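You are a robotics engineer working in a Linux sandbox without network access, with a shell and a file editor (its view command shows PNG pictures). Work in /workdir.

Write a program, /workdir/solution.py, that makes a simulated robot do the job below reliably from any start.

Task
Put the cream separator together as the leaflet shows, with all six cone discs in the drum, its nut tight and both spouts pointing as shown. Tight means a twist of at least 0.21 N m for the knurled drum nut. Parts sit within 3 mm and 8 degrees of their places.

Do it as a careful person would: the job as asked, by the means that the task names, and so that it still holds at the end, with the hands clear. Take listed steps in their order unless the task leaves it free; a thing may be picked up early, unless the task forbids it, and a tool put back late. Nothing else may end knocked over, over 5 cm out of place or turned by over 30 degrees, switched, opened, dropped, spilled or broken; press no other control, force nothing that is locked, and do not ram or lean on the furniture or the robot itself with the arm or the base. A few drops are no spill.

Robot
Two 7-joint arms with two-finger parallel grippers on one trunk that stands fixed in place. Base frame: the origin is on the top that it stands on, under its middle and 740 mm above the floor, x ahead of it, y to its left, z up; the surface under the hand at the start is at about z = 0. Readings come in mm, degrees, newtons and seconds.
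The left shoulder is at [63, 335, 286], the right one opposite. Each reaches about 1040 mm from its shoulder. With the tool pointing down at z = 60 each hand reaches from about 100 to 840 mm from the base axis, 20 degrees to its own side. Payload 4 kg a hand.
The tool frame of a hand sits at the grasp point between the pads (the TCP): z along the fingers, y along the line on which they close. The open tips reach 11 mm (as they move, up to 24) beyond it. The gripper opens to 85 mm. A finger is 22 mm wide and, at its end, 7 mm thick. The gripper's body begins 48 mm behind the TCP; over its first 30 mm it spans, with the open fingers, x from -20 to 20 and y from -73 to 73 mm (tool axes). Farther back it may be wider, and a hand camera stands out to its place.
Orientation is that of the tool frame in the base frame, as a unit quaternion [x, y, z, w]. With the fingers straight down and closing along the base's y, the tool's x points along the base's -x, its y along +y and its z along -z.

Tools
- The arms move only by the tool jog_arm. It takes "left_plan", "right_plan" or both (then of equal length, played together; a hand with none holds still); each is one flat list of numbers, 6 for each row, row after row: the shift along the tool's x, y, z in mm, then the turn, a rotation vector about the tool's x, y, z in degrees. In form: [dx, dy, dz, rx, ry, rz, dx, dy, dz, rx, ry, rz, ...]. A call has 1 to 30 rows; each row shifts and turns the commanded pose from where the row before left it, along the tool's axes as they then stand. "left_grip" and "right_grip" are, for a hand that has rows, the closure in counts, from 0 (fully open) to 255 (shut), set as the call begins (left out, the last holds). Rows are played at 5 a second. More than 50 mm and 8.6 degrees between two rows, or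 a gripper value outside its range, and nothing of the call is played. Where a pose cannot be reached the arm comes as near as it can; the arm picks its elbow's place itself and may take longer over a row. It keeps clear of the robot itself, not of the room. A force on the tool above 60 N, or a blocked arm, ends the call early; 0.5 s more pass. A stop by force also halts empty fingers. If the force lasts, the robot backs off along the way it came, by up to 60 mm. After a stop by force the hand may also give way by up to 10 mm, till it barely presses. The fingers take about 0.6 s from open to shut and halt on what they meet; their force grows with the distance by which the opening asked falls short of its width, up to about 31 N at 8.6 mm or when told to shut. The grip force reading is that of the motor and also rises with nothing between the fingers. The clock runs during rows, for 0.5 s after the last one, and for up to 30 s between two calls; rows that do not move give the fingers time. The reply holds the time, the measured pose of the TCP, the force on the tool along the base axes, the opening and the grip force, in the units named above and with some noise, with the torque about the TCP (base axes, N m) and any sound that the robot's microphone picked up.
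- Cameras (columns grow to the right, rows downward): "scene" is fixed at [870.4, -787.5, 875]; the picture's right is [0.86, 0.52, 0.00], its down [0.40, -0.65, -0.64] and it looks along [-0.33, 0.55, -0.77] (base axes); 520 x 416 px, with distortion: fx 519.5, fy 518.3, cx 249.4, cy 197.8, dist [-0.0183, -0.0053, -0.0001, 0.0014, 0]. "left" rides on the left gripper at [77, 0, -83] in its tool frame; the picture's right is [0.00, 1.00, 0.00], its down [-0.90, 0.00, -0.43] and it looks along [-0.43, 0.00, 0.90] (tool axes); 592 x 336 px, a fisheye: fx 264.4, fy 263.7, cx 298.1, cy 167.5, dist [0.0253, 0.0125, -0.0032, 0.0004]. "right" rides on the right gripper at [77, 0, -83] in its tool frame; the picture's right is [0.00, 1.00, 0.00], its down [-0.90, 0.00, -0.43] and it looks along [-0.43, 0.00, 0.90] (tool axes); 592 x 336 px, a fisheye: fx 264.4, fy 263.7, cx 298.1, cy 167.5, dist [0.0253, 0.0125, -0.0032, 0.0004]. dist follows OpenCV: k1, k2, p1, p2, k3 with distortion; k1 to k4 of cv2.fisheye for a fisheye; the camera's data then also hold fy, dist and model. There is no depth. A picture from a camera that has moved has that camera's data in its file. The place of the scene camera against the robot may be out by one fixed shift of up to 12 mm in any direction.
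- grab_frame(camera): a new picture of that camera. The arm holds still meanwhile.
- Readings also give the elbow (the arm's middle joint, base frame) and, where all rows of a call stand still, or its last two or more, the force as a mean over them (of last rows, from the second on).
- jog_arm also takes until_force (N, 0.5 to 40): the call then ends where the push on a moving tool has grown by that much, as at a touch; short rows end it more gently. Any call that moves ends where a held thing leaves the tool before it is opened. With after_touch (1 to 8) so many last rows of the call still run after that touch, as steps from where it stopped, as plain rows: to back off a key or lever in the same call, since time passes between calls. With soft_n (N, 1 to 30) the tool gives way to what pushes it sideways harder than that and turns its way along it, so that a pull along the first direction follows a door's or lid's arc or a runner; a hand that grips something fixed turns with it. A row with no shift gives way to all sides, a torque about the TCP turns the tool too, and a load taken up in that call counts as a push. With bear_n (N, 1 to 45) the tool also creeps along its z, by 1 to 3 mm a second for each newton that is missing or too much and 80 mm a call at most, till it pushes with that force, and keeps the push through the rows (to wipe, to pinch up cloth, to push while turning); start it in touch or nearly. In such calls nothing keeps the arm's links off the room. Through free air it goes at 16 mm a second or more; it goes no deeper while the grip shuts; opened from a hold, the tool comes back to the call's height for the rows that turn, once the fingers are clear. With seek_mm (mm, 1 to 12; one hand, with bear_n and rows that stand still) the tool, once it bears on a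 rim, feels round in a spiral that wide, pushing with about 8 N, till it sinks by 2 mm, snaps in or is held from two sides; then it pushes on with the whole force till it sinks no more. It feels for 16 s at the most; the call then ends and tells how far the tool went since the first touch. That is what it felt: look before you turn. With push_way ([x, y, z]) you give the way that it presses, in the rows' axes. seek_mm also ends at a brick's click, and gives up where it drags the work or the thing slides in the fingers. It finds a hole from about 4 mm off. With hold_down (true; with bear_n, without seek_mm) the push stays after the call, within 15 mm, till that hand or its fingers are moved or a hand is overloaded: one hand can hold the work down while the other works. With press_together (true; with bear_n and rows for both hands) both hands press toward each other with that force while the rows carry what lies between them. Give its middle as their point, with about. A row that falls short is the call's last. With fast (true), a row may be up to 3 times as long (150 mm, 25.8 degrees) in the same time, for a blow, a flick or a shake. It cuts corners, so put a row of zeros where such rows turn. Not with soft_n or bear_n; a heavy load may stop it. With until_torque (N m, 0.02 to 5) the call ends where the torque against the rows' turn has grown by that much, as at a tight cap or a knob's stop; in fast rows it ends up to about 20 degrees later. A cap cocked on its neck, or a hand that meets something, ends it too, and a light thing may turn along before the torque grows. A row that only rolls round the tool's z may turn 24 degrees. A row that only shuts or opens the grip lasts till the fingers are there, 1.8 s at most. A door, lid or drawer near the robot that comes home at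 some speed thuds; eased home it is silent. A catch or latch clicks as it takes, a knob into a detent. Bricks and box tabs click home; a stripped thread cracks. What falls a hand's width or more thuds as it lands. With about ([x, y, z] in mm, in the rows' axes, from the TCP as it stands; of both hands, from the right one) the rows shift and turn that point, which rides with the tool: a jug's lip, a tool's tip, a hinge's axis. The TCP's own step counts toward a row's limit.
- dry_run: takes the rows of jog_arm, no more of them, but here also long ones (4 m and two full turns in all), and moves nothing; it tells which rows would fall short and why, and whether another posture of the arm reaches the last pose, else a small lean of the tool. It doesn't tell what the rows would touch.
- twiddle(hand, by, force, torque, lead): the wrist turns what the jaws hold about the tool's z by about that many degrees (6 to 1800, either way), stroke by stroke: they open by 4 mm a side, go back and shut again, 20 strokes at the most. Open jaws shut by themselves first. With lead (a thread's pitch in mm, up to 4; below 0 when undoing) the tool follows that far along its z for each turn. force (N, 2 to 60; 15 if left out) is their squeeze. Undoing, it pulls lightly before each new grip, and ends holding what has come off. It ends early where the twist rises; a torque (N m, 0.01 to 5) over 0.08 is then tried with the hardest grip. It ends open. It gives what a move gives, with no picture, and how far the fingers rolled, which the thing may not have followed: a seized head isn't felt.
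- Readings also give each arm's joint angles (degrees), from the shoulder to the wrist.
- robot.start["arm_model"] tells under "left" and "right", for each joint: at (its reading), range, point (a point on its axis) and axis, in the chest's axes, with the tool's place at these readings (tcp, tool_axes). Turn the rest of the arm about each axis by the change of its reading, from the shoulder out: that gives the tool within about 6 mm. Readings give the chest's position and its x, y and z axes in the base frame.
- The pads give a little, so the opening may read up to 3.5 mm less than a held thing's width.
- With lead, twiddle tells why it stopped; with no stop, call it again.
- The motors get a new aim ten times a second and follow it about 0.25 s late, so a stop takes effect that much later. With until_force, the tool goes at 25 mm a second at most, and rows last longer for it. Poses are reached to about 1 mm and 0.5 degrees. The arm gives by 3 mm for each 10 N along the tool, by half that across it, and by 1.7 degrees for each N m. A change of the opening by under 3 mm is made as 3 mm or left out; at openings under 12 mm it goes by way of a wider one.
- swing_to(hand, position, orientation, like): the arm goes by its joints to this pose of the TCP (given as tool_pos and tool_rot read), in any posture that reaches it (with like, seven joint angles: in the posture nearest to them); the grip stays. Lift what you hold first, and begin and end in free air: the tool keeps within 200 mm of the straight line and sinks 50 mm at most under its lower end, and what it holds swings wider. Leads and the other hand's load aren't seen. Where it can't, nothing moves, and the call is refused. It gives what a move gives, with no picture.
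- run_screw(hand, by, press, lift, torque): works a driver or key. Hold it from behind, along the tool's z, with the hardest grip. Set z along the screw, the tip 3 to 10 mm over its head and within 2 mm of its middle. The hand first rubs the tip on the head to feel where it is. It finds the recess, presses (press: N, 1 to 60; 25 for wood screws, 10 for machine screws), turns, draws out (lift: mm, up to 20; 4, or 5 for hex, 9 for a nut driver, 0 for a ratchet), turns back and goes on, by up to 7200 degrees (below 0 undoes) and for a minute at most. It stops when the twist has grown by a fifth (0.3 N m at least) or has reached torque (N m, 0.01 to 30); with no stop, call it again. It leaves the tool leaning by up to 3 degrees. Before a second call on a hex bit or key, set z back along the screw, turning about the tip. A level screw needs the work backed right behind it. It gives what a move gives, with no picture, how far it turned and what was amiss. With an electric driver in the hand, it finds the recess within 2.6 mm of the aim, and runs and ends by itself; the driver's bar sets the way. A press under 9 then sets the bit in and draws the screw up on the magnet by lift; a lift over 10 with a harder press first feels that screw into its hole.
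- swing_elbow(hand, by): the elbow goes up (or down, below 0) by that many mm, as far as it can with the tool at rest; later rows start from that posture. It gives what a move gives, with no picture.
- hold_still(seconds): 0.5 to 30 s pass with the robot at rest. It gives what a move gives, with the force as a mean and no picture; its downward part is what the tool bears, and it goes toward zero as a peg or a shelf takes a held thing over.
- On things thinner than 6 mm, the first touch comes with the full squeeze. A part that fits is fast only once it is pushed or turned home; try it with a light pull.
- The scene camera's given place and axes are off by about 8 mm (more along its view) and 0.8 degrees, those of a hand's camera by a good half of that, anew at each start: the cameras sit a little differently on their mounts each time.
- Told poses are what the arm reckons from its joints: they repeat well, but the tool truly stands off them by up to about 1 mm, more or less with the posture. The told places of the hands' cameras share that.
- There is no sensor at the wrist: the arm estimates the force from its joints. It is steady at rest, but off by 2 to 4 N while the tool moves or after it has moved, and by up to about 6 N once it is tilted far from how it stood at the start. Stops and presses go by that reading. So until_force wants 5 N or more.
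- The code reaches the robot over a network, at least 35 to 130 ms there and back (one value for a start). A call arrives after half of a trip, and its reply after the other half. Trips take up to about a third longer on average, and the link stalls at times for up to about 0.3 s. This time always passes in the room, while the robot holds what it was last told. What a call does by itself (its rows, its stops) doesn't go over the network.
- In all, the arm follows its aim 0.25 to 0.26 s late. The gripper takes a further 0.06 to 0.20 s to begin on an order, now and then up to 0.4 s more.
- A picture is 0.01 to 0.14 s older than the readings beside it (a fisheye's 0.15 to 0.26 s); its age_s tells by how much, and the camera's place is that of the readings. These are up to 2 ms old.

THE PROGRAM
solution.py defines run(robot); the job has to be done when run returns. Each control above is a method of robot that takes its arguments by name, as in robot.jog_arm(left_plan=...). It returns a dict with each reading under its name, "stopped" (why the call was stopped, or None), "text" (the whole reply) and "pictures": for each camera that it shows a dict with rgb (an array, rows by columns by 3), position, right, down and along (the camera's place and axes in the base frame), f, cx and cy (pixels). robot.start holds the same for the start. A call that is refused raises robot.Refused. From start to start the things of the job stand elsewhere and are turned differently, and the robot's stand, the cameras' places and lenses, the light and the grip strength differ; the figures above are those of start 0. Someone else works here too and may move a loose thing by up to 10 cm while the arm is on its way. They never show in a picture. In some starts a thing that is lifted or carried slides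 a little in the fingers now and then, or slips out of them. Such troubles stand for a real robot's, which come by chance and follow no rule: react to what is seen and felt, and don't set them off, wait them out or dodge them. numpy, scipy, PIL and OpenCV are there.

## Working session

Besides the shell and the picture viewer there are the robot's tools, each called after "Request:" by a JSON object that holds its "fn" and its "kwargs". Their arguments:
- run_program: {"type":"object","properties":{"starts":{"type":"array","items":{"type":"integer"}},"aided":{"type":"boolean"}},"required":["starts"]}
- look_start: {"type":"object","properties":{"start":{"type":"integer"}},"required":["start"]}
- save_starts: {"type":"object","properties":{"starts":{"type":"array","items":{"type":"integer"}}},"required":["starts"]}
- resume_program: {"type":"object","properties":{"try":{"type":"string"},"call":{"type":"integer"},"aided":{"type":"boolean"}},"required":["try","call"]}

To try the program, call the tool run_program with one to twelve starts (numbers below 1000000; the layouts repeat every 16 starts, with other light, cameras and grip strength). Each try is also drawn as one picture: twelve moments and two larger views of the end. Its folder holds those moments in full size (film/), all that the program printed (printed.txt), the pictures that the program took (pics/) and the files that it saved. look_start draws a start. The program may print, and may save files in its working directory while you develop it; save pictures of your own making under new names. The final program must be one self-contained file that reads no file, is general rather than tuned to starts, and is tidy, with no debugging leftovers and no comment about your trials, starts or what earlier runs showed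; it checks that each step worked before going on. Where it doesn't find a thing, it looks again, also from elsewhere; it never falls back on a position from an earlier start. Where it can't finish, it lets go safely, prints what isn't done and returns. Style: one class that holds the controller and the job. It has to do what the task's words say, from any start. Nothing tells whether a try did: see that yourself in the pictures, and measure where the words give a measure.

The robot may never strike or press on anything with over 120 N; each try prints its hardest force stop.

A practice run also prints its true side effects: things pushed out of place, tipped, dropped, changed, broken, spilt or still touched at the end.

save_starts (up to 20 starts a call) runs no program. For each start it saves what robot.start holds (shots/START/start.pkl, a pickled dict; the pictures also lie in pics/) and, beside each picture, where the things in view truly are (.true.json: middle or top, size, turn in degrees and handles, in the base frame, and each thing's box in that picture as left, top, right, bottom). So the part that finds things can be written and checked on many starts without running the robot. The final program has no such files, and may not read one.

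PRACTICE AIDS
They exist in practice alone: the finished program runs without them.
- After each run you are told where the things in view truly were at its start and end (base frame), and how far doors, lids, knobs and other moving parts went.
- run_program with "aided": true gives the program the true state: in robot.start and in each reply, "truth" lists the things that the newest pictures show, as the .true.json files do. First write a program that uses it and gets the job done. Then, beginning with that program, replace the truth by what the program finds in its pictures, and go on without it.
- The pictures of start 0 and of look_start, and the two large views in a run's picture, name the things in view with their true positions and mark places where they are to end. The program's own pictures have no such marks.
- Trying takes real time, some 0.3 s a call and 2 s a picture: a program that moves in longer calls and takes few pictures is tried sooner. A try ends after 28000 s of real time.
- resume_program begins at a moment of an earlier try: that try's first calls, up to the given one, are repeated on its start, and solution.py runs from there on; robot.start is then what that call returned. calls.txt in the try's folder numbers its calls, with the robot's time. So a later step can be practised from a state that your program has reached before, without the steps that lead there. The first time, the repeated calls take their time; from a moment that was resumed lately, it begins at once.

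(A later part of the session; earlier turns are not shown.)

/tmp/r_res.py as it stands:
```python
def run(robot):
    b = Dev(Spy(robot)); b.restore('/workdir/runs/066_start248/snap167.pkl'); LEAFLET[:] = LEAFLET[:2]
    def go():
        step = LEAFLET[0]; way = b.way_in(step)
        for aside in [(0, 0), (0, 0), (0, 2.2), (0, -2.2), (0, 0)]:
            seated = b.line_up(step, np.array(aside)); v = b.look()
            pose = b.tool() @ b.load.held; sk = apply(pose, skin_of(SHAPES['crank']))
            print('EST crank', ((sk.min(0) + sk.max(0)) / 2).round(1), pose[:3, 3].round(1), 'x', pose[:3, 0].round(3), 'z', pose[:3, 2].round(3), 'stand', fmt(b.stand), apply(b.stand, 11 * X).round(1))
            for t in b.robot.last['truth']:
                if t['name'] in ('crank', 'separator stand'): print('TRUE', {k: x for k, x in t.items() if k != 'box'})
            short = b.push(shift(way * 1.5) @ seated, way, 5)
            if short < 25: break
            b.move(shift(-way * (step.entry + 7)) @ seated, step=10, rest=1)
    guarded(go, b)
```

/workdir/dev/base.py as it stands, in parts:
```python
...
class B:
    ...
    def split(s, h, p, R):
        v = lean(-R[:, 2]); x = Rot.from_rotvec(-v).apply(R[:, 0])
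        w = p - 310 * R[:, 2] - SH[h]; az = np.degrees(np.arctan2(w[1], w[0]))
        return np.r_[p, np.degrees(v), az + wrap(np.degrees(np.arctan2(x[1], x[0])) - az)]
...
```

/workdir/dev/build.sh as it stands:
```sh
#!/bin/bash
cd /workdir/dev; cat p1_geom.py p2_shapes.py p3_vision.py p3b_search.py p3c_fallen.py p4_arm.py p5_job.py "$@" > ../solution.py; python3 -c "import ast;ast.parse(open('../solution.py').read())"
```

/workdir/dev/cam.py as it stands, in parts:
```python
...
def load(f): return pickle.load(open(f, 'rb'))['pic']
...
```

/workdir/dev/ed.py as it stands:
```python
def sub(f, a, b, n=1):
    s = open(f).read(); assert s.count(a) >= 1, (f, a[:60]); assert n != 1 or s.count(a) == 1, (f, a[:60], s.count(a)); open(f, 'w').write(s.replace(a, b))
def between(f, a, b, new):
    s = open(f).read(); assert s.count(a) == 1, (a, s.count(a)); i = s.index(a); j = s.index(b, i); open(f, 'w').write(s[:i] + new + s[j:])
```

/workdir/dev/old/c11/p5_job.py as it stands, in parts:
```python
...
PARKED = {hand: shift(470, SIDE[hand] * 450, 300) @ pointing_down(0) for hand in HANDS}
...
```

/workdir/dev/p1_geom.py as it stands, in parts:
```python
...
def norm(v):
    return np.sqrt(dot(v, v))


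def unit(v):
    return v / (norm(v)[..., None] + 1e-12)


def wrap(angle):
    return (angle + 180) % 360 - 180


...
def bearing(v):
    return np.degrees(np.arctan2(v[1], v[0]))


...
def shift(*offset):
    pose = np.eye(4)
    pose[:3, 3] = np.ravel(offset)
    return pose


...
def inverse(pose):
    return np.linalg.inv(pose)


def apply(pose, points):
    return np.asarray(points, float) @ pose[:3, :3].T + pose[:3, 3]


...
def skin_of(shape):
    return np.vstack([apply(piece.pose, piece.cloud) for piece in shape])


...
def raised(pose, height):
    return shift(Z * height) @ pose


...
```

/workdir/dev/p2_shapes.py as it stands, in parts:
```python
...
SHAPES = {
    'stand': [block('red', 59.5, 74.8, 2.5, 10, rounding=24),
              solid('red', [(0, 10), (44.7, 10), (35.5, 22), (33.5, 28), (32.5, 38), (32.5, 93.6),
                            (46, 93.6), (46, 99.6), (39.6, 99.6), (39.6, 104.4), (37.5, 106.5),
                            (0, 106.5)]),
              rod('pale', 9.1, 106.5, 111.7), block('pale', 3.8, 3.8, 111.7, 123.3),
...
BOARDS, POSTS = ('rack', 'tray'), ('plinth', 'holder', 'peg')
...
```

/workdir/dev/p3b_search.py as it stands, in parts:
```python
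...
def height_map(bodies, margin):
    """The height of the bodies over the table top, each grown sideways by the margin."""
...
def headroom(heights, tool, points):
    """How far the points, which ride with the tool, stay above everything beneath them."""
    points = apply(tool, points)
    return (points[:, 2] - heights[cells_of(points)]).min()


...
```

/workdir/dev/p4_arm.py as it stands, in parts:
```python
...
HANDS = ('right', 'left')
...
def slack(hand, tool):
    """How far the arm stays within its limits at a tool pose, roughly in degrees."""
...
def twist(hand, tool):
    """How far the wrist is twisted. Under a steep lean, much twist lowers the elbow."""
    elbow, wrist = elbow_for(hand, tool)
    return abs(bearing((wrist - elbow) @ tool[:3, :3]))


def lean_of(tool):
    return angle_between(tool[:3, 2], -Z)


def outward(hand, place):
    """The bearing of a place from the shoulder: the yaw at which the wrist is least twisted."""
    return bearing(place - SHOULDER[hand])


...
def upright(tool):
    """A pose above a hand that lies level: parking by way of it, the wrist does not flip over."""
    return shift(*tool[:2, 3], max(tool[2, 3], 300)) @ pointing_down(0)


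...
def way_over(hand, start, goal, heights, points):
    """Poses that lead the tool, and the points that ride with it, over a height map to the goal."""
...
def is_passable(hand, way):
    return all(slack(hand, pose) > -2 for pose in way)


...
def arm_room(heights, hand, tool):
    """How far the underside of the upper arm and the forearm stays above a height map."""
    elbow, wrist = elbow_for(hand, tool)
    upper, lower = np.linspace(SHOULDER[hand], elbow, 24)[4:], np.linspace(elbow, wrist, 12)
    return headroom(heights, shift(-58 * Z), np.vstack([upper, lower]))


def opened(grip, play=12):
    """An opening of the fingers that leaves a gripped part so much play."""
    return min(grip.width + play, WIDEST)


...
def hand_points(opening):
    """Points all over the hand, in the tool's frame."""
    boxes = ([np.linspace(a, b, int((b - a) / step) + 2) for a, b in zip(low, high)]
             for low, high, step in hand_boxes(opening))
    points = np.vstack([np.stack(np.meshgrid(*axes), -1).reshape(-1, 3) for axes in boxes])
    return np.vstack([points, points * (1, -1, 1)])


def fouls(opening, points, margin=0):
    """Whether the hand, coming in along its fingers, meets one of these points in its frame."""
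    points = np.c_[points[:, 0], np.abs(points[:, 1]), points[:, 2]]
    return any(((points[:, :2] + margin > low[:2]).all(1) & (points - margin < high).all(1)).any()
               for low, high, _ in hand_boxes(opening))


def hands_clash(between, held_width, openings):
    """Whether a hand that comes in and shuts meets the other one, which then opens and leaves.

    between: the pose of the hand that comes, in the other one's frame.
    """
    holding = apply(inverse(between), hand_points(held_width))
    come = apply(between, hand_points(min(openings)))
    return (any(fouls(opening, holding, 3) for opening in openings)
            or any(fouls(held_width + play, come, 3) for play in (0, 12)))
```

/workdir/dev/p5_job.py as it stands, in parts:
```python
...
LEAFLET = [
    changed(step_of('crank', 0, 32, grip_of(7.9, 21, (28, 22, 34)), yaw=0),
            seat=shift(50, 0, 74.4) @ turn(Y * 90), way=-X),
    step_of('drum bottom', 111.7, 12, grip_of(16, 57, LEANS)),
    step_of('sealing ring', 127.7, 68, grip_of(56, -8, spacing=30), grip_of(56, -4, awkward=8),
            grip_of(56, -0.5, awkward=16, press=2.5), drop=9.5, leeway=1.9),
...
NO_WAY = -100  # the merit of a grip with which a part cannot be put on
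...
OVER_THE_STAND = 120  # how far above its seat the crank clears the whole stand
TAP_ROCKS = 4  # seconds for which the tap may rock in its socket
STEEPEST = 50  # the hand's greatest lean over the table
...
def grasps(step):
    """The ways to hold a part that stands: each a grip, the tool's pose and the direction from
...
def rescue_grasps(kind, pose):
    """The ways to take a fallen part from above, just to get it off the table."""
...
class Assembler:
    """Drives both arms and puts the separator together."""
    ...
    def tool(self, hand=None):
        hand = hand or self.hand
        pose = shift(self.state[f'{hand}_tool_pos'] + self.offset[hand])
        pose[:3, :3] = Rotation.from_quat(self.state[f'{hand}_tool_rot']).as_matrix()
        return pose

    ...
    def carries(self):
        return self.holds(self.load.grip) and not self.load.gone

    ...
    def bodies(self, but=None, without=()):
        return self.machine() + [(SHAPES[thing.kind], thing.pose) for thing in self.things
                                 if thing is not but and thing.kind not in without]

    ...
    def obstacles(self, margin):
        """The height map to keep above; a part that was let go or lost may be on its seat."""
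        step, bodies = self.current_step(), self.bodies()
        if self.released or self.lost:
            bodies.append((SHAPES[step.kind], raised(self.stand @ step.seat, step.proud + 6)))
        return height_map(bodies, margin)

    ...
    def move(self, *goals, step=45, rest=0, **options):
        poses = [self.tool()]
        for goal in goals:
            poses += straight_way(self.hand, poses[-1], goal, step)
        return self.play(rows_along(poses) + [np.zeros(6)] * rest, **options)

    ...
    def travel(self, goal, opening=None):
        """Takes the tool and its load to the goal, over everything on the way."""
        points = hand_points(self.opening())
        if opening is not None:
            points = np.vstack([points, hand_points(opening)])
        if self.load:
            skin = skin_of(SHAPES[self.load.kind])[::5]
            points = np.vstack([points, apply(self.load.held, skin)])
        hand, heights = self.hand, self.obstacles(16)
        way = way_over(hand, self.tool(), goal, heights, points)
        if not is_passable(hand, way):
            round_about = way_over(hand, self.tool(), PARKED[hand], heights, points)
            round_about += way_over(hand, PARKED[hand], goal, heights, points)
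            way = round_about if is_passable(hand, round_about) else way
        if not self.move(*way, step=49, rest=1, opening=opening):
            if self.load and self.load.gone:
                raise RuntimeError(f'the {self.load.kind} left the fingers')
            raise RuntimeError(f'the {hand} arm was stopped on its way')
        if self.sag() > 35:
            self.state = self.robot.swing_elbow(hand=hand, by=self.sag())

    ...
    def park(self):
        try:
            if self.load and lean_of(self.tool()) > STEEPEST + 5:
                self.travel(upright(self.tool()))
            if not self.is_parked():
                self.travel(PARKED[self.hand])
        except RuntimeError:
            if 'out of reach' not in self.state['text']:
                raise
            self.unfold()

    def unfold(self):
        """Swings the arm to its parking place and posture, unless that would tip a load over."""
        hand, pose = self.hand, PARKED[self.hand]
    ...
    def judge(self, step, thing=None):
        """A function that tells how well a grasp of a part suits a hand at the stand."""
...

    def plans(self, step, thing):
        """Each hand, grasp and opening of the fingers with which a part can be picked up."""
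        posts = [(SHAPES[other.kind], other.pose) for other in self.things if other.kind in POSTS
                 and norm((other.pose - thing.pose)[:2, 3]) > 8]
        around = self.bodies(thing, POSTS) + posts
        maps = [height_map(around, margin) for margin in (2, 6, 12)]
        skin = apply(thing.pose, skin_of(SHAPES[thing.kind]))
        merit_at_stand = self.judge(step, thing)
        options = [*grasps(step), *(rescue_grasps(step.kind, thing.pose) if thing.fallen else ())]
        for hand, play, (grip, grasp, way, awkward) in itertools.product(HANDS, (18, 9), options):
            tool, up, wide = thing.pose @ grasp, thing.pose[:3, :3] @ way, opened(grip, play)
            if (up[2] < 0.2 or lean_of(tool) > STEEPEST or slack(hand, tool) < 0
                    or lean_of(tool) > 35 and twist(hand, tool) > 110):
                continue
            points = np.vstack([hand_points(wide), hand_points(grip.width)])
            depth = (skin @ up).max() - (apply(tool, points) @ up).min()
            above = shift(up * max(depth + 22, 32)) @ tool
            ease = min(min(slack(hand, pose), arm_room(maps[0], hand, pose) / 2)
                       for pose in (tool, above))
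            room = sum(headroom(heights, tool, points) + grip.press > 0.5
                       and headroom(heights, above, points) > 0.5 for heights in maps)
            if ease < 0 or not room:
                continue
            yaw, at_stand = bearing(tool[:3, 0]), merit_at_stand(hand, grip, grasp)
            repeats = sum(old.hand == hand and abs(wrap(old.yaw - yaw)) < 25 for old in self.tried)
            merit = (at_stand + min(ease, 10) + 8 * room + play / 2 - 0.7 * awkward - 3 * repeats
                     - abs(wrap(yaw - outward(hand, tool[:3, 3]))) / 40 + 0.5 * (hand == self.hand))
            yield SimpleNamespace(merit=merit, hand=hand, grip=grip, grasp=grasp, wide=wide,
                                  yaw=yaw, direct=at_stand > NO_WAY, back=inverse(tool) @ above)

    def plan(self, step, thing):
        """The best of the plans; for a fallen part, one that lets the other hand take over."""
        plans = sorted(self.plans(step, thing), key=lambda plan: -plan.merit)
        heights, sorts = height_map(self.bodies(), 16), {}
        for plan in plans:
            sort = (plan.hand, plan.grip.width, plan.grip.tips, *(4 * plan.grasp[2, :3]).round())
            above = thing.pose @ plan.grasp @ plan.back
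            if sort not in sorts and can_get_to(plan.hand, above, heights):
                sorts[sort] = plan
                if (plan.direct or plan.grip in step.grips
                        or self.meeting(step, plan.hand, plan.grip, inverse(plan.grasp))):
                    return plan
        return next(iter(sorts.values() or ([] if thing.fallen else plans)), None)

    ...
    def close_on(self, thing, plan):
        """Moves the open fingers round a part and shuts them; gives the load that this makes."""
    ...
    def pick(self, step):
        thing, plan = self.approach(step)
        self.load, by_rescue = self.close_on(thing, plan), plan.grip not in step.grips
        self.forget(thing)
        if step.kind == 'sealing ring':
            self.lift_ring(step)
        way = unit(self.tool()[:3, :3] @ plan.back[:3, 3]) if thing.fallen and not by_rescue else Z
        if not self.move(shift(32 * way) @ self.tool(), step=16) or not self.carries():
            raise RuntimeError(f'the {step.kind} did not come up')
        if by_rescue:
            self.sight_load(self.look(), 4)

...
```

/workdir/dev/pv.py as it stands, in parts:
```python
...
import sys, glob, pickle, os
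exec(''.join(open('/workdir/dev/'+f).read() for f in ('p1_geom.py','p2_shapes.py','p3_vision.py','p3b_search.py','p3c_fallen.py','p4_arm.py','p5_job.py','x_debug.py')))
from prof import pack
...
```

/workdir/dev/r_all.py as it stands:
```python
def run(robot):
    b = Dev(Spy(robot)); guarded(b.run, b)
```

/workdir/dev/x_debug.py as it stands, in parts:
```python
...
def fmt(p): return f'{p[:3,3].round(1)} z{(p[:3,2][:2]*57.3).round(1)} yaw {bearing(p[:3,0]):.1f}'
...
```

```bash
cd /workdir/dev; export OMP_NUM_THREADS=1 OPENBLAS_NUM_THREADS=1; python3 --version; python3 - <<'E'
from ed import *
between('p5_job.py',"        hand, heights = self.hand, self.obstacles(16)\n","        if not self.move(*way, step=49",'''        hand, start, heights = self.hand, self.tool(), self.obstacles(16)
        way = way_over(hand, start, goal, heights, points)
        for stop in [] if is_passable(hand, way) else [upright(start), PARKED[hand]]:
            round_about = way_over(hand, start, stop, heights, points)
            round_about += way_over(hand, stop, goal, heights, points)
            way = round_about if is_passable(hand, round_about) else way
''')
sub('p5_job.py','''                raise
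            self.unfold()

    def unfold''','''                raise
            # A swing strays far from the straight line, so it has to begin high up.
            top = max(self.obstacles(0).max() + 80, self.tool()[2, 3])
            self.move(raised(self.tool(), top - self.tool()[2, 3]))
            self.unfold()

    def unfold''')
E
grep -n "def travel" -A26 p5_job.py; cat ed.py; cat pv.py; cat res.sh; cat r_res.py
```

```text
Python 3.13.15
338:    def travel(self, goal, opening=None):
339-        """Takes the tool and its load to the goal, over everything on the way."""
340-        points = hand_points(self.opening())
341-        if opening is not None:
342-            points = np.vstack([points, hand_points(opening)])
343-        if self.load:
344-            skin = skin_of(SHAPES[self.load.kind])[::5]
345-            points = np.vstack([points, apply(self.load.held, skin)])
346-        hand, start, heights = self.hand, self.tool(), self.obstacles(16)
347-        way = way_over(hand, start, goal, heights, points)
348-        for stop in [] if is_passable(hand, way) else [upright(start), PARKED[hand]]:
349-            round_about = way_over(hand, start, stop, heights, points)
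350-            round_about += way_over(hand, stop, goal, heights, points)
351-            way = round_about if is_passable(hand, round_about) else way
352-        if not self.move(*way, step=49, rest=1, opening=opening):
353-            if self.load and self.load.gone:
354-                raise RuntimeError(f'the {self.load.kind} left the fingers')
355-            raise RuntimeError(f'the {hand} arm was stopped on its way')
356-        if self.sag() > 35:
357-            self.state = self.robot.swing_elbow(hand=hand, by=self.sag())
358-
359-    def is_parked(self):
360-        return SIDE[self.hand] * self.tool()[1, 3] > 400 and self.tool()[2, 3] > 280
361-
362-    def is_tangled(self):
363-        """Whether the arm has left the posture that all plans assume: elbow up, wrist bent down."""
364-        joints = np.array(self.state[f'{self.hand}_joint angles'])
def sub(f, a, b, n=1):
    s = open(f).read(); assert s.count(a) >= 1, (f, a[:60]); assert n != 1 or s.count(a) == 1, (f, a[:60], s.count(a)); open(f, 'w').write(s.replace(a, b))
def between(f, a, b, new):
    s = open(f).read(); assert s.count(a) == 1, (a, s.count(a)); i = s.index(a); j = s.index(b, i); open(f, 'w').write(s[:i] + new + s[j:])
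"""pv.py run n1 n2 ...: saved pictures with the program's belief at that time (before the fit)"""
import sys, glob, pickle, os
exec(''.join(open('/workdir/dev/'+f).read() for f in ('p1_geom.py','p2_shapes.py','p3_vision.py','p3b_search.py','p3c_fallen.py','p4_arm.py','p5_job.py','x_debug.py')))
from prof import pack
def pload(f, mounts=None):
    d=pickle.load(open(f,'rb')); b=Dev.__new__(Dev); vars(b).update(d['world']); h=d['hand']; b.state=d['read']; b.fitted=LEAFLET[:b.count]
    tool=told_pose(d['pic'])@inverse(MOUNT); vars(b).setdefault('offset',dict.fromkeys(HANDS,np.zeros(3))); tool[:3,3]=d['read'][h+'_tool_pos']+b.offset[h]
    v=placed(make_view(d['pic'],h,d['read'][h+'_opening']),tool,(mounts or b.mount)[h]); v.rgb=d['pic']['rgb']; v.name=os.path.basename(f)[:-4]; v.hand=h; v.truth=d['truth']
    return v,b
def draw(v,bodies,crop=(148,20,448,320),s=2.1,cols=None):
    im=cv2.resize(v.rgb[crop[1]:crop[3],crop[0]:crop[2]],None,fx=s,fy=s,interpolation=cv2.INTER_CUBIC)
    for i,(sh,p) in enumerate(bodies):
        px=traced(v,sh,p,[b for j,b in enumerate(bodies) if j!=i and b[0][0].size<150])[1]
        for u in ((px-crop[:2]+0.5)*s-0.5): cv2.circle(im,tuple(np.round(u*8).astype(int)),7,(cols[i] if cols else (0,255,0)),-1,cv2.LINE_AA,3)
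    cv2.putText(im,v.name,(2,14),0,0.5,(0,0,255),2); return im
def belief(v,b):
    B=b.bodies(); c=[(0,255,0)]*len(B)
    if b.load: B.append((SHAPES[b.load.kind],v.tool@b.load.held)); c.append((0,255,255))
    return B,c
def find(run,n): return glob.glob(f'/workdir/runs/{run}/p{int(n):04d}_*.pkl')[0]
def survey_of(run):
    """the first tour's views with calibrated mounts, and the world after the survey"""
    snaps=sorted(glob.glob(f'/workdir/runs/{run}/snap*.pkl'),key=lambda f:int(f.split('snap')[-1][:-4]))
    b=Assembler(SimpleNamespace(start={})); vars(b).update(pickle.load(open(snaps[0],'rb'))); b.fitted=[]
    return [pload(f,b.mount)[0] for f in sorted(glob.glob(f'/workdir/runs/{run}/p*.pkl'))[:7]],b
if __name__=='__main__':
    run=sys.argv[1]; ims=[]; full='full' in sys.argv; raw='raw' in sys.argv
    for a in sys.argv[2:]:
        if a in('full','raw'): continue
        if ':' in a: run,a=a.split(':')
        v,b=pload(find(run,a)); B,c=belief(v,b)
        ims.append(draw(v,[] if raw else B,cols=c,**(dict(crop=(0,0,592,336),s=1.06) if full else {})))
    pack(ims,'/workdir/v/a.png')
#!/bin/bash
# res.sh RUN SNAP : build a resume program
cd /workdir/dev; sed "s#SNAP#/workdir/runs/$1/snap$2.pkl#" r_res.py > /tmp/r_res.py; ./build.sh x_debug.py /tmp/r_res.py
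def run(robot):
    b = Dev(Spy(robot)); b.restore('SNAP')
    def go():
        b.assemble(); b.withdraw()
    guarded(go, b)
```

```bash
cd /workdir/dev; export OMP_NUM_THREADS=1 OPENBLAS_NUM_THREADS=1; python3 - <<'E'
from ed import *
sub('p4_arm.py','''def hands_clash(''','''def from_under(roof, heights, tool, opening, part):
    """Where a hand that draws a part back along its fingers is out from under a roof, if it can.

    roof, part: points on them. heights: a height map that includes the roof.
    """
    roof, part = apply(inverse(tool), roof), apply(inverse(tool), part)
    behind_part = ((roof > part.min(0) - 4) & (roof < part.max(0) + 4))[:, :2].all(1)
    if behind_part.any() or fouls(opening, roof, 4):
        return None
    points = np.vstack([hand_points(opening), part])
    poses = (tool @ shift(0, 0, -back) for back in range(50, 200, 15))
    return next((pose for pose in poses if headroom(heights, pose, points) > 0), None)


def hands_clash(''')
between('p5_job.py',"    def plans(self, step, thing):","    def plan(self, step, thing):",'''    def plans(self, step, thing, roofed):
        """Each hand, grasp and opening of the fingers with which a part can be picked up.

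        roofed: whether the hand has to reach in under the parts that stick out of the machine.
        """
        posts = [(SHAPES[other.kind], other.pose) for other in self.things if other.kind in POSTS
                 and norm((other.pose - thing.pose)[:2, 3]) > 8]
        around = self.bodies(thing, POSTS) + posts
        if roofed:
            machine, covered = self.machine(), height_map(around, 12)
            roof = np.vstack([apply(pose, skin_of(shape)[::4]) for shape, pose in machine])
            roof = roof[roof[:, 2] > ROOF]
            del around[2:len(machine)]
        maps = [height_map(around, margin) for margin in (2, 6, 12)]
        skin = apply(thing.pose, skin_of(SHAPES[thing.kind]))
        merit_at_stand = self.judge(step, thing)
        options = [*grasps(step), *(rescue_grasps(step.kind, thing.pose) if thing.fallen else ())]
        for hand, play, (grip, grasp, way, awkward) in itertools.product(HANDS, (18, 9), options):
            tool, up, wide = thing.pose @ grasp, thing.pose[:3, :3] @ way, opened(grip, play)
            if (up[2] < 0.2 or lean_of(tool) > STEEPEST or slack(hand, tool) < 0
                    or lean_of(tool) > 35 and twist(hand, tool) > 110):
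                continue
            points = np.vstack([hand_points(wide), hand_points(grip.width)])
            depth = (skin @ up).max() - (apply(tool, points) @ up).min()
            above = shift(up * max(depth + 22, 32)) @ tool
            lift = 32 * (up if thing.fallen and grip in step.grips else Z)
            if roofed:
                above = from_under(roof, covered, tool, wide, skin[::5])
                if above is None:
                    continue
                lift = (above - tool)[:3, 3]
            ease = min(min(slack(hand, pose), arm_room(maps[0], hand, pose) / 2)
                       for pose in (tool, above))
            room = sum(headroom(heights, tool, points) + grip.press > 0.5
                       and headroom(heights, above, points) > 0.5 for heights in maps)
            if ease < 0 or not room:
                continue
            yaw, at_stand = bearing(tool[:3, 0]), merit_at_stand(hand, grip, grasp)
            repeats = sum(old.hand == hand and abs(wrap(old.yaw - yaw)) < 25 for old in self.tried)
            merit = (at_stand + min(ease, 10) + 8 * room + play / 2 - 0.7 * awkward - 3 * repeats
                     - abs(wrap(yaw - outward(hand, tool[:3, 3]))) / 40 + 0.5 * (hand == self.hand))
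            yield SimpleNamespace(merit=merit, hand=hand, grip=grip, grasp=grasp, wide=wide,
                                  yaw=yaw, direct=at_stand > NO_WAY, back=inverse(tool) @ above,
                                  lift=lift)

''')
sub('p5_job.py','''        plans = sorted(self.plans(step, thing), key=lambda plan: -plan.merit)
''','''        plans = list(self.plans(step, thing, False)) or list(self.plans(step, thing, True))
        plans.sort(key=lambda plan: -plan.merit)
''')
sub('p5_job.py','''        self.load, by_rescue = self.close_on(thing, plan), plan.grip not in step.grips
''','''        self.load = self.close_on(thing, plan)
''')
sub('p5_job.py','''        way = unit(self.tool()[:3, :3] @ plan.back[:3, 3]) if thing.fallen and not by_rescue else Z
        if not self.move(shift(32 * way) @ self.tool(), step=16) or not self.carries():
            raise RuntimeError(f'the {step.kind} did not come up')
        if by_rescue:
''','''        if not self.move(shift(plan.lift) @ self.tool(), step=16) or not self.carries():
            raise RuntimeError(f'the {step.kind} did not come up')
        if plan.grip not in step.grips:
''')
sub('p5_job.py','''TAP_ROCKS =''','''ROOF = 90  # the height above which parts stick out of the machine
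TAP_ROCKS =''')
E
cat > t80.py <<'E'
"""plans for a part under the machine's overhang"""
exec(open('pv.py').read().split("if __name__")[0])
import time
b=Assembler(SimpleNamespace(start={})); vars(b).update(pickle.load(open('/workdir/runs/069_start269/snap364.pkl','rb'))); b.fitted=LEAFLET[:b.count]; b.lost=None
step=LEAFLET[14]; th=SimpleNamespace(kind='float',pose=shift(648.8,-254.3,0),fallen=False); b.things=[t for t in b.things if t.kind!='float']+[th]
for fallen in (False,True):
    th.fallen=fallen; t=time.time(); P=sorted(b.plans(step,th,True),key=lambda p:-p.merit); print(fallen,len(P),round(time.time()-t,1))
    for p in P[:5]: print(p.hand,round(p.merit,1),p.grip.width,p.grip.tips,p.direct,fmt(th.pose@p.grasp),p.lift)
E
python3 t80.py
```

```text
False 0 0.4
True 18 6.2
right -91.8 11.4 21 False [ 648.8 -268.2   37.6] z[ 0.  36.8] yaw -90.0 [  0.   -41.78  49.79]
right -92.2 11.4 21 False [ 645.2 -267.7   37.6] z[ 9.5 35.6] yaw -105.0 [-10.81 -40.36  49.79]
right -95.4 11.4 21 False [ 648.8 -264.4   40.8] z[ 0.  36.8] yaw -90.0 [  0.   -41.78  49.79]
right -95.7 11.4 21 False [ 646.2 -264.    40.8] z[ 9.5 35.6] yaw -105.0 [-10.81 -40.36  49.79]
right -96.3 11.4 21 False [ 648.8 -268.2   37.6] z[ 0.  36.8] yaw -90.0 [  0.   -41.78  49.79]
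```

```bash
cd /workdir/dev; export OMP_NUM_THREADS=1 OPENBLAS_NUM_THREADS=1; python3 - <<'E'
from ed import *
sub('p5_job.py','''        plans = list(self.plans(step, thing, False)) or list(self.plans(step, thing, True))
        plans.sort(key=lambda plan: -plan.merit)
''','''        plans = list(self.plans(step, thing, roofed=False))
        if thing.fallen and not plans:
            plans = list(self.plans(step, thing, roofed=True))
        plans.sort(key=lambda plan: -plan.merit)
''')
E
./build.sh x_debug.py r_all.py; timeout 300 python3 mock.py 6 | tail -3; ./res.sh 069_start269 364; sed -n 360,368p ../runs/069_start269/calls.txt | cut -c1-150
```

```text
17 fitted; finished ; t 454.20000000000005 ['skim milk spout needed another grip.']
360 700.4 s jog_arm
361 701.4 s jog_arm
362 702.6 s jog_arm
363 703.8 s jog_arm
364 703.9 s grab_frame
365 708.4 s jog_arm
366 712.1 s jog_arm
367 712.2 s grab_frame
368 716.0 s jog_arm
```

Request:
{"fn": "resume_program", "kwargs": {"try": "069_start269", "call": 364}}

```text
start 269: the program ran to its end; ended at 853 s after 73 calls; force stops 1, the hardest at 60 N; side effects: none; picture: runs/070_start269/film.png
truly, at the start (base frame, mm): separator stand middle [520.0, -175.0, 62.0], turned 90.0 degrees; crank middle [434.0, 34.0, 21.0], turned 92.0 degrees; drum bottom middle [513.0, -603.0, 42.0], turned -6.0 degrees; sealing ring middle [503.0, -447.0, 24.0], turned 96.0 degrees; cone disc middle [671.0, -515.0, 29.0], turned 96.0 degrees; cone disc middle [663.0, -430.0, 29.0], turned 96.0 degrees; cone disc middle [654.0, -345.0, 29.0], turned 96.0 degrees; cone disc middle [592.0, -523.0, 29.0], turned 96.0 degrees; cone disc middle [583.0, -438.0, 29.0], turned 96.0 degrees; cone disc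 middle [574.0, -354.0, 29.0], turned 96.0 degrees; drum hood middle [686.0, -139.0, 25.0], turned -30.0 degrees; skim milk spout middle [642.0, 68.0, 44.0], turned 42.0 degrees; cream spout middle [537.0, 71.0, 31.0], turned 142.0 degrees; float chamber middle [682.0, 230.0, 31.0], turned 77.0 degrees; float middle [649.0, -255.0, 14.0], turned -116.0 degrees; milk tank middle [383.0, 281.0, 49.0], turned -129.0 degrees
truly, at the end (base frame, mm): separator stand middle [543.0, -189.0, 62.0], turned 100.0 degrees; crank middle [531.0, -118.0, 47.0], turned 100.0 degrees; skim milk spout middle [565.0, -211.0, 134.0], turned 99.0 degrees; cream spout middle [562.0, -184.0, 183.0], turned 100.0 degrees; float chamber middle [545.0, -200.0, 219.0], turned 41.0 degrees; float middle [544.0, -201.0, 224.0], turned 1.0 degrees; milk tank middle [544.0, -200.0, 277.0], turned -113.0 degrees; tap rod middle [545.0, -200.0, 293.0], turned 121.0 degrees; left separator board middle [543.0, -442.0, 22.0], turned 96.0 degrees; separator leaflet middle [241.0, -479.0, 133.0], turned 91.0 degrees; right separator board middle [533.0, 128.0, 5.0], turned 92.0 degrees
17 fitted; finished ; t 852.6 ['float needed another grip.']
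```

```bash
cd /workdir/dev; cut -c1-200 ../runs/070_start269/log.txt | head -60
```

```text
-- 14 float
  HUNT [ 649. -254.   -0.]
  anyhow e18 0.88 [ 649. -255.   12.] tilt 1
  anyhow e10 0.96 [ 649. -254.   12.] tilt 0
  examined 0.96 p0377_r_float
  found [ 648.8 -254.4    0.2] z[0.4 0.2] yaw 0.0 tilt 0 []
  plan right merit -91.4 wide 29 grip 11.4/21 lean 40 [ 649.1 -268.2   37.8] z[-0.4 36.7] yaw -90.3
  moved 0.5  loc p0379_r_float []
  push short 0.2 off [-0.5 -0.4 -0. ] F [0.3, -1.4, -0.5] n 381
  shut 11.6
  held 0.47 d [0.4 0.3 0.1] [ 0.   0.1 -0. ] open 11.6 p0384_r_float [] [ 649.7 -296.8   49.4]
  picked r pos [650.0, -311.2, 88.3] open 11.6 21.6 q [-16, 58, 1, 65, -40, 74, -54] elb -2 n 384
  NO MEETING
  SET DOWN
  plan right merit 53.2 wide 29 grip 11.4/15 lean 0 [ 400.  -200.    39.6] z[ 0. -0.] yaw 35.0
  place [ 400. -200.    0.] z[0. 0.] yaw 140.0 tilt 0 tool [ 409.4 -188.8   38.4] z[-23.7 -28.5] yaw 50.0
   ![387] stopped in row 6 (right hand): touch
  push short 7.9 off [0.2 0.5 7.9] F [0.0, 0.9, 0.5] n 387
Trying again: the float needed another grip.
  trouble r pos [436.5, -156.1, 88.6] open 23.5 0.0 q [26, 57, -13, 70, 19, 93, 6] elb -4 n 389
    []
== snap 389 t=779.4 cpu=21 trouble
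-- 14 float
  plan right merit 53.2 wide 29 grip 11.4/15 lean 0 [ 400.  -200.    39.6] z[ 0. -0.] yaw 35.0
  fit float 0.92 [ 399.2 -200.3    0. ] z[-0.  0.] yaw 140.0
  moved 0.8  loc p0391_r_float []
  push short 0.4 off [-0.5 -0.5  0.4] F [1.4, 0.0, -1.1] n 393
  shut 11.9
  picked r pos [398.1, -200.5, 72.7] open 11.9 22.0 q [7, 30, -17, 120, 17, 31, -2] elb -5 n 397
  held 0.57 d [-0.2 -0.4 -0.1] [ 0.1 -0.  -0. ] open 11.9 p0399_r_float [] [ 544.6 -202.2  255.5]
  stand 0.56 d [-0.   2.   0.1] drift [-0.   0.2] yaw 99.8 []
  push short 1.8 off [-0.6 -0.2  1.8] F [-2.0, -1.2, 3.8] n 401
  stand 0.57 d [ 0.4 -0.1  0. ] drift [0.3 0.2] yaw 99.7 []
  check 0.71 [-0.3  0.6  0.7] z[-0.   0.1] yaw 0.0 misfit 0.9 abs [-0.2 -0.2] p0404_r_float []
== snap 404 t=800.5 cpu=22 float
-- 15 milk tank
  plan right merit 52.0 wide 24 grip 5.5/60 lean 6 [377.4 215.2  97.1] z[ 4.3 -1.2] yaw -0.2
  fit milk tank 0.78 [385.2 275.4   5.1] z[-4.3  7.4] yaw 134.8
  moved 1.2  loc p0406_r_milk_tank []
  push short -0.6 off [-0.8 -1.  -0.6] F [0.1, 0.0, 1.1] n 408
  shut 2.7
  picked r pos [378.2, 214.5, 129.8] open 2.7 17.7 q [56, 52, -11, 58, 14, 69, -69] elb 0 n 412
  held 0.55 d [ 0.8 -0.9  0.1] [ 0.7 -0.1  0.2] open 2.7 p0414_r_milk_tank [] [ 546.2 -199.3  254.6]
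  stand 0.53 d [-0.9 -0.4 -0.1] drift [-0.5 -0.3] yaw 99.7 []
  push short 3.1 off [ 0.2 -0.3  3.1] F [0.4, 1.4, 3.2] n 417
  stand 0.58 d [ 0.1 -0.6 -0. ] drift [-0.4 -0.9] yaw 99.7 []
  check 0.74 [ 1.2  0.5 -0. ] z[ 0.1 -0.2] yaw 0.0 misfit 1.3 abs [-1.2  0.2] p0422_r_milk_tank []
== snap 422 t=827.0 cpu=24 milk tank
-- 16 tap
  plan right merit 48.5 wide 40 grip 21.6/77 lean 0 [ 413.7 -370.5  111. ] z[-0. -0.] yaw -8.8
  fit tap 0.82 [ 414.5 -369.7    9.6] z[0. 0.] yaw 6.2
  moved 1.1  loc p0424_r_tap []
  push short -0.2 off [ 0.1 -0.6 -0.2] F [0.9, -0.8, -1.9] n 426
  shut 21.1
  picked r pos [414.5, -370.0, 144.0] open 21.1 21.9 q [-14, 20, -10, 116, 4, 43, -7] elb -1 n 428
  held 0.51 d [-0.3  0.4  0.1] [ 0.1 -0.  -0. ] open 21.1 p0430_r_tap [] [ 543.6 -200.6  278.6]
  stand 0.69 d [-0.   1.3  0. ] drift [-0.5  0.4] yaw 99.4 []
  push short 1.8 off [0.4 0.  1.8] F [-0.4, -0.9, 2.8] n 432
  stand 0.71 d [-0. -0. -0.] drift [-0.5  0.4] yaw 99.2 []
  check 0.58 [-0.3 -0.  -0.2] z[-0.  0.] yaw -0.0 misfit 0.4 abs [-0.4  0.1] p0436_r_tap []
```

```bash
cd /workdir/dev; cat r_res3.py; sed "s#SNAP#/workdir/runs/069_start269/snap71.pkl#" r_res3.py > /tmp/r_res.py; ./build.sh x_debug.py /tmp/r_res.py
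```

```text
def run(robot):
    b = Dev(Spy(robot)); b.restore('SNAP'); LEAFLET[:] = LEAFLET[:2]
    def go():
        b.recover(1); b.assemble(); b.withdraw()
    guarded(go, b)
```

Request:
{"fn": "resume_program", "kwargs": {"try": "069_start269", "call": 71}}

```text
start 269: the program ran to its end; ended at 236 s after 25 calls; force stops 0; side effects: none; picture: runs/071_start269/film.png
truly, at the start (base frame, mm): separator stand middle [520.0, -175.0, 62.0], turned 90.0 degrees; crank middle [434.0, 34.0, 21.0], turned 92.0 degrees; drum bottom middle [513.0, -603.0, 42.0], turned -6.0 degrees; sealing ring middle [503.0, -447.0, 24.0], turned 96.0 degrees; cone disc middle [671.0, -515.0, 29.0], turned 96.0 degrees; cone disc middle [663.0, -430.0, 29.0], turned 96.0 degrees; cone disc middle [654.0, -345.0, 29.0], turned 96.0 degrees; cone disc middle [592.0, -523.0, 29.0], turned 96.0 degrees; cone disc middle [583.0, -438.0, 29.0], turned 96.0 degrees; cone disc middle [574.0, -354.0, 29.0], turned 96.0 degrees; drum hood middle [686.0, -139.0, 25.0], turned -30.0 degrees; skim milk spout middle [642.0, 68.0, 44.0], turned 42.0 degrees; cream spout middle [537.0, 71.0, 31.0], turned 142.0 degrees; float chamber middle [682.0, 230.0, 31.0], turned 77.0 degrees; float middle [649.0, -255.0, 14.0], turned -116.0 degrees; milk tank middle [383.0, 281.0, 49.0], turned -129.0 degrees
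truly, at the end (base frame, mm): separator stand middle [520.0, -175.0, 62.0], turned 90.0 degrees; crank middle [520.0, -102.0, 47.0], turned 90.0 degrees; drum bottom middle [520.0, -186.0, 154.0], turned -3.0 degrees; sealing ring middle [503.0, -447.0, 24.0], turned 96.0 degrees; cone disc middle [671.0, -515.0, 29.0], turned 96.0 degrees; cone disc middle [663.0, -430.0, 29.0], turned 96.0 degrees; cone disc middle [654.0, -345.0, 29.0], turned 96.0 degrees; cone disc middle [592.0, -523.0, 29.0], turned 96.0 degrees; cone disc middle [583.0, -438.0, 29.0], turned 96.0 degrees; cone disc middle [574.0, -354.0, 29.0], turned 96.0 degrees; drum hood middle [686.0, -139.0, 25.0], turned -30.0 degrees; skim milk spout middle [642.0, 68.0, 44.0], turned 42.0 degrees; cream spout middle [537.0, 71.0, 31.0], turned 142.0 degrees; float chamber middle [682.0, 230.0, 31.0], turned 77.0 degrees; float middle [649.0, -255.0, 14.0], turned -116.0 degrees; milk tank middle [383.0, 281.0, 49.0], turned -129.0 degrees
2 fitted; finished ; t 235.8 []
```

```bash
cd /workdir/dev; cut -c1-230 ../runs/071_start269/log.txt | head -30; echo; for s in 263 266 265; do echo == $s; grep -n "Trying\|!\[\|SET DOWN\|seems" ../runs/069_start$s/log.txt | grep -v "touch$\|rose to" | cut -c1-200; done
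```

```text
  trouble r pos [455.5, -114.9, 66.7] open 19.7 0.0 q [70, 65, 9, 141, -55, -74, -29] elb -4 n 71
    []
== snap 71 t=185.9 cpu=0 trouble
   ![73] right hand out of reach, approached as far as the arm can: row 1
  unfold r pos [467.6, -450.0, 301.1] open 19.7 0.1 q [-54, 26, -57, 86, -157, -79, 174] elb -25 n 73
  unfolded r pos [470.1, -450.7, 300.2] open 19.7 0.1 q [-2, 17, 20, 88, -6, 75, 22] elb -2 n 74
-- 1 drum bottom
  plan right merit 53.5 wide 34 grip 16/57 lean 0 [ 512.7 -602.3   81.6] z[-0.  0.] yaw -30.0
  fit drum bottom 0.79 [ 512.9 -601.8    0. ] z[ 0. -0.] yaw 0.0
  moved 0.5  loc p0076_r_drum_bottom []
  push short -0.7 off [ 0.2  0.4 -0.7] F [2.0, 0.2, -1.6] n 78
  shut 16.0
  picked r pos [513.0, -601.4, 113.8] open 16.0 21.7 q [-16, 41, 25, 85, -19, 56, 16] elb -11 n 82
  held 0.60 d [-0.  -0.4 -0.1] [-0.1  0.  -0. ] open 15.6 p0084_r_drum_bottom [] [ 519.9 -185.   138.6]
  stand 0.60 d [-0.7  0.3 -0.1] drift [-0.4  0.2] yaw 90.4 []
   ![87] stopped in row 5 (right hand): touch
  push short 12.6 off [ 0.5  0.5 12.6] F [0.7, 0.6, -0.2] n 87
  push short 1.5 off [ 0.  -0.1  1.5] F [1.2, -1.8, 7.4] n 92
  stand 0.65 d [-0.3 -0.4 -0. ] drift [-0.4 -0.1] yaw 90.4 []
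  check 0.72 [0.1 0.3 0.5] z[-0.2 -0.4] yaw -0.0 misfit 0.5 abs [-0.7 -0.1] p0095_r_drum_bottom []
== snap 95 t=233.3 cpu=1 drum bottom

== 263
34:Trying again: the stand needed more room.
281:Trying again: the tap was not quite in its place.
== 266
34:   ![45] left hand out of reach, approached as far as the arm can: row 1
36:Trying again: the crank met something on its way down.
47:Trying again: the stand needed more room.
58:Trying again: the stand needed more room.
== 265
159:   ![218] stopped in row 5 (right hand): the held thing left the tool; the commanded pose is now the measured one
160:Trying again: the drum hood left the fingers.
193:   ![304] fingers rolled: 360.0 | strokes: 3
206:  SET DOWN
211:Trying again: the skim milk spout needed another grip.
300:Trying again: the tap was not quite in its place.
309:Trying again: the tap was not quite in its place.
```

```bash
cd /workdir/dev; sed -n 27,62p ../runs/069_start263/log.txt | cut -c1-200; echo; sed -n 27,80p ../runs/069_start266/log.txt | cut -c1-200; grep -l "needed more room" ../runs/06[5-9]*/log.txt
```

```text
  fit drum nut 0.78 [ 487.5 -496.5    0. ] z[-0. -0.] yaw -45.0
== snap 30 t=60.8 cpu=46 survey
-- 0 crank
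  stand 0.65 d [-0.1 -0.6  0. ] drift [0. 0.] yaw 104.6 []
  push short -0.3 off [ 0.4  0.5 -0.3] F [-0.9, -0.3, 2.1] n 35
  shut 8.8
  stand 0.57 d [-0.1  0.2 -0. ] drift [0. 0.] yaw 103.7 []
Trying again: the stand needed more room.
  trouble l pos [470.3, 449.6, 300.7] open 85.2 0.0 q [3, 17, 27, 88, -8, 76, 24] elb -4 n 43
    []
== snap 43 t=114.1 cpu=46 trouble
-- 0 crank
  plan left merit 48.2 wide 26 grip 7.9/21 lean 90 [446.1 154.2  42.7] z[-26.9   0.7] yaw -1.6
  fit crank 0.89 [467.7 136.2  20.8] z[ 1.5 57.3] yaw 178.5
  moved 3.5  loc p0045_l_crank []
  push short -0.5 off [-0.4 -0.2 -0.5] F [-1.3, -0.7, 0.1] n 47
  shut 8.0
  picked l pos [446.4, 157.7, 75.1] open 8.0 34.6 q [26, 50, 15, 81, -17, 77, -4] elb -3 n 49
  push short 0.1 off [ 1.4 -0.6  0.1] F [2.0, 1.8, -0.9] n 52
  held 0.64 d [ 0.5 -0.4 -0.5] [-0.1 -0.  -0.3] open 8.0 p0053_l_crank [] [521.8   9.8  80.2]
  stand 0.61 d [0.7 0.9 1. ] drift [0.4 0.5] yaw 103.1 []
  held 0.63 d [ 0.1 -0.  -0.2] [-0.  0. -0.] open 8.0 p0056_l_crank [] [523.7   2.3  75.6]
  stand 0.60 d [-0.1 -0.1  0.5] drift [0.2 0.3] yaw 102.9 []
  push short 1.7 off [-1.1  1.5  0.2] F [1.6, 2.9, -2.4] n 59
  stand 0.59 d [ 0.7 -0.  -1. ] drift [0.5 0.1] yaw 103.0 []
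  check 0.70 [-0.2 -0.4  0.8] z[ 2.7 -0.3] yaw 0.2 misfit 1.7 abs [-10.5  49.7] p0062_l_crank []
== snap 62 t=144.1 cpu=48 crank
-- 1 drum bottom
  plan right merit 53.0 wide 34 grip 16/57 lean 0 [ 569.1 -479.3   81.6] z[-0.  0.] yaw -15.0
  fit drum bottom 0.89 [ 570.2 -479.2    0. ] z[ 0. -0.] yaw 0.0
  moved 1.1  loc p0065_r_drum_bottom []
  push short -0.0 off [ 0.7 -0.5 -0. ] F [-1.0, -0.7, 0.6] n 67
  shut 16.0
  picked r pos [570.7, -479.2, 114.7] open 16.0 33.8 q [-8, 40, 13, 84, -11, 55, 10] elb -4 n 71
  held 0.61 d [-0.4 -0.  -0. ] [-0.1 -0.3 -0. ] open 16.0 p0073_r_drum_bottom [] [543.9 -83.1 138.1]
  stand 0.62 d [-1.3 -0.5 -0.4] drift [-0.4 -0.2] yaw 102.5 []

  fit crank 0.90 [453.  130.5  20.4] z[ 5.9 57. ] yaw 174.1
  moved 1.2  loc p0032_l_crank []
  push short -0.2 off [-0.9  0.4 -0.2] F [1.2, 0.4, 1.4] n 34
  shut 8.1
  picked l pos [433.1, 153.4, 74.3] open 8.1 30.8 q [26, 49, 11, 83, -14, 76, -4] elb -2 n 38
   ![41] stopped in row 21 (left hand): touch
  push short 30.3 off [ 0.  -0.7 30.3] F [-2.9, 0.5, 0.8] n 41
   ![45] left hand out of reach, approached as far as the arm can: row 1
  stand 0.65 d [50.1 84.4 -0.1] drift [0. 0.] yaw 93.8 []
Trying again: the crank met something on its way down.
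  trouble l pos [469.0, 450.2, 300.2] open 8.1 30.7 q [-56, 29, -64, 86, -153, -81, 170] elb -35 n 48
    []
== snap 48 t=131.6 cpu=47 trouble
  unfold l pos [469.0, 450.2, 300.2] open 8.1 30.7 q [-56, 29, -64, 86, -153, -81, 170] elb -35 n 48
  unfolded l pos [469.0, 450.2, 300.2] open 8.1 30.7 q [-56, 29, -64, 86, -153, -81, 170] elb -35 n 49
-- 0 crank
  stand 0.56 d [-0.3 -0.1 -0. ] drift [-0.2 -0.1] yaw 93.9 []
  push short -0.7 off [-0.1  0.2 -0.7] F [-1.1, -0.5, 1.4] n 53
  shut 8.7
  stand 0.53 d [-0.8  3.1  0.1] drift [0. 0.] yaw 94.8 []
Trying again: the stand needed more room.
  trouble l pos [469.0, 450.2, 300.2] open 8.1 31.5 q [-56, 29, -65, 86, -153, -81, 170] elb -35 n 61
    []
== snap 61 t=153.3 cpu=47 trouble
  unfold l pos [469.0, 450.2, 300.2] open 8.1 31.5 q [-56, 29, -65, 86, -153, -81, 170] elb -35 n 61
  unfolded l pos [469.0, 450.2, 300.2] open 8.1 31.5 q [-56, 29, -65, 86, -153, -81, 170] elb -35 n 62
-- 0 crank
  stand 0.55 d [-0.4 -0.3 -0.1] drift [-0.2 -0.2] yaw 94.7 []
  push short -0.0 off [ 0.2 -0.  -0. ] F [-0.5, -1.4, 1.9] n 66
  shut 8.7
  stand 0.54 d [0.4 0.  0.2] drift [0. 0.] yaw 95.0 []
Trying again: the stand needed more room.
  trouble l pos [469.0, 450.3, 300.2] open 8.1 30.2 q [-56, 29, -65, 86, -153, -81, 170] elb -36 n 72
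    []
== snap 72 t=170.4 cpu=47 trouble
  unfold l pos [469.0, 450.3, 300.2] open 8.1 30.2 q [-56, 29, -65, 86, -153, -81, 170] elb -36 n 72
  unfolded l pos [469.0, 450.3, 300.2] open 8.1 30.2 q [-56, 29, -65, 86, -153, -81, 170] elb -36 n 73
-- 0 crank
  push short 0.7 off [-0.  -1.2  0.7] F [-2.1, 2.4, 0.8] n 77
  held 0.62 d [ 0.4 -0.5 -2.2] [-0.1  1.5 -0.1] open 8.1 p0078_l_crank [] [549.6  25.5  81.6]
  stand 0.65 d [ 0.7 -0.4  0.2] drift [ 0.4 -0.2] yaw 95.1 []
  held 0.61 d [ 0. -0.  0.] [-0.   0.3  0. ] open 8.1 p0081_l_crank [] [552.8  17.   75. ]
  stand 0.66 d [ 0.2 -0.  -0.1] drift [ 0.4 -0.1] yaw 95.1 []
   ![84] stopped in row 5 (left hand): touch
  push short 30.9 off [-2.9 30.7  0.5] F [-2.5, 0.6, 1.3] n 84
  push short 0.2 off [ 0.4 -0.1  0.2] F [-1.7, 0.8, 1.1] n 86
  held 0.63 d [-0.4 -0.1  0.4] [ 0.   0.2 -0. ] open 8.1 p0087_l_crank [] [552.6  25.8  79.3]
  stand 0.64 d [-0.1  0.1 -0. ] drift [ 0.2 -0. ] yaw 95.1 []
   ![89] stopped in row 4 (left hand): touch
  push short 31.5 off [-2.8 31.4 -0.2] F [-2.4, 1.2, -0.2] n 89
  push short 0.1 off [0.2 0.3 0.1] F [-2.2, 1.9, 0.4] n 91
  held 0.65 d [ 0.2 -0.  -0.4] [-0. -0. -0.] open 8.1 p0092_l_crank [] [552.8  26.4  79. ]
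  stand 0.64 d [0.7 0.1 0.1] drift [0.5 0.1] yaw 95.2 []
   ![94] stopped in row 4 (left hand): touch
../runs/066_start239/log.txt
../runs/066_start240/log.txt
../runs/066_start241/log.txt
../runs/066_start242/log.txt
../runs/066_start243/log.txt
../runs/066_start245/log.txt
../runs/066_start246/log.txt
../runs/066_start247/log.txt
../runs/066_start248/log.txt
../runs/066_start249/log.txt
../runs/066_start250/log.txt
../runs/069_start263/log.txt
../runs/069_start266/log.txt
```

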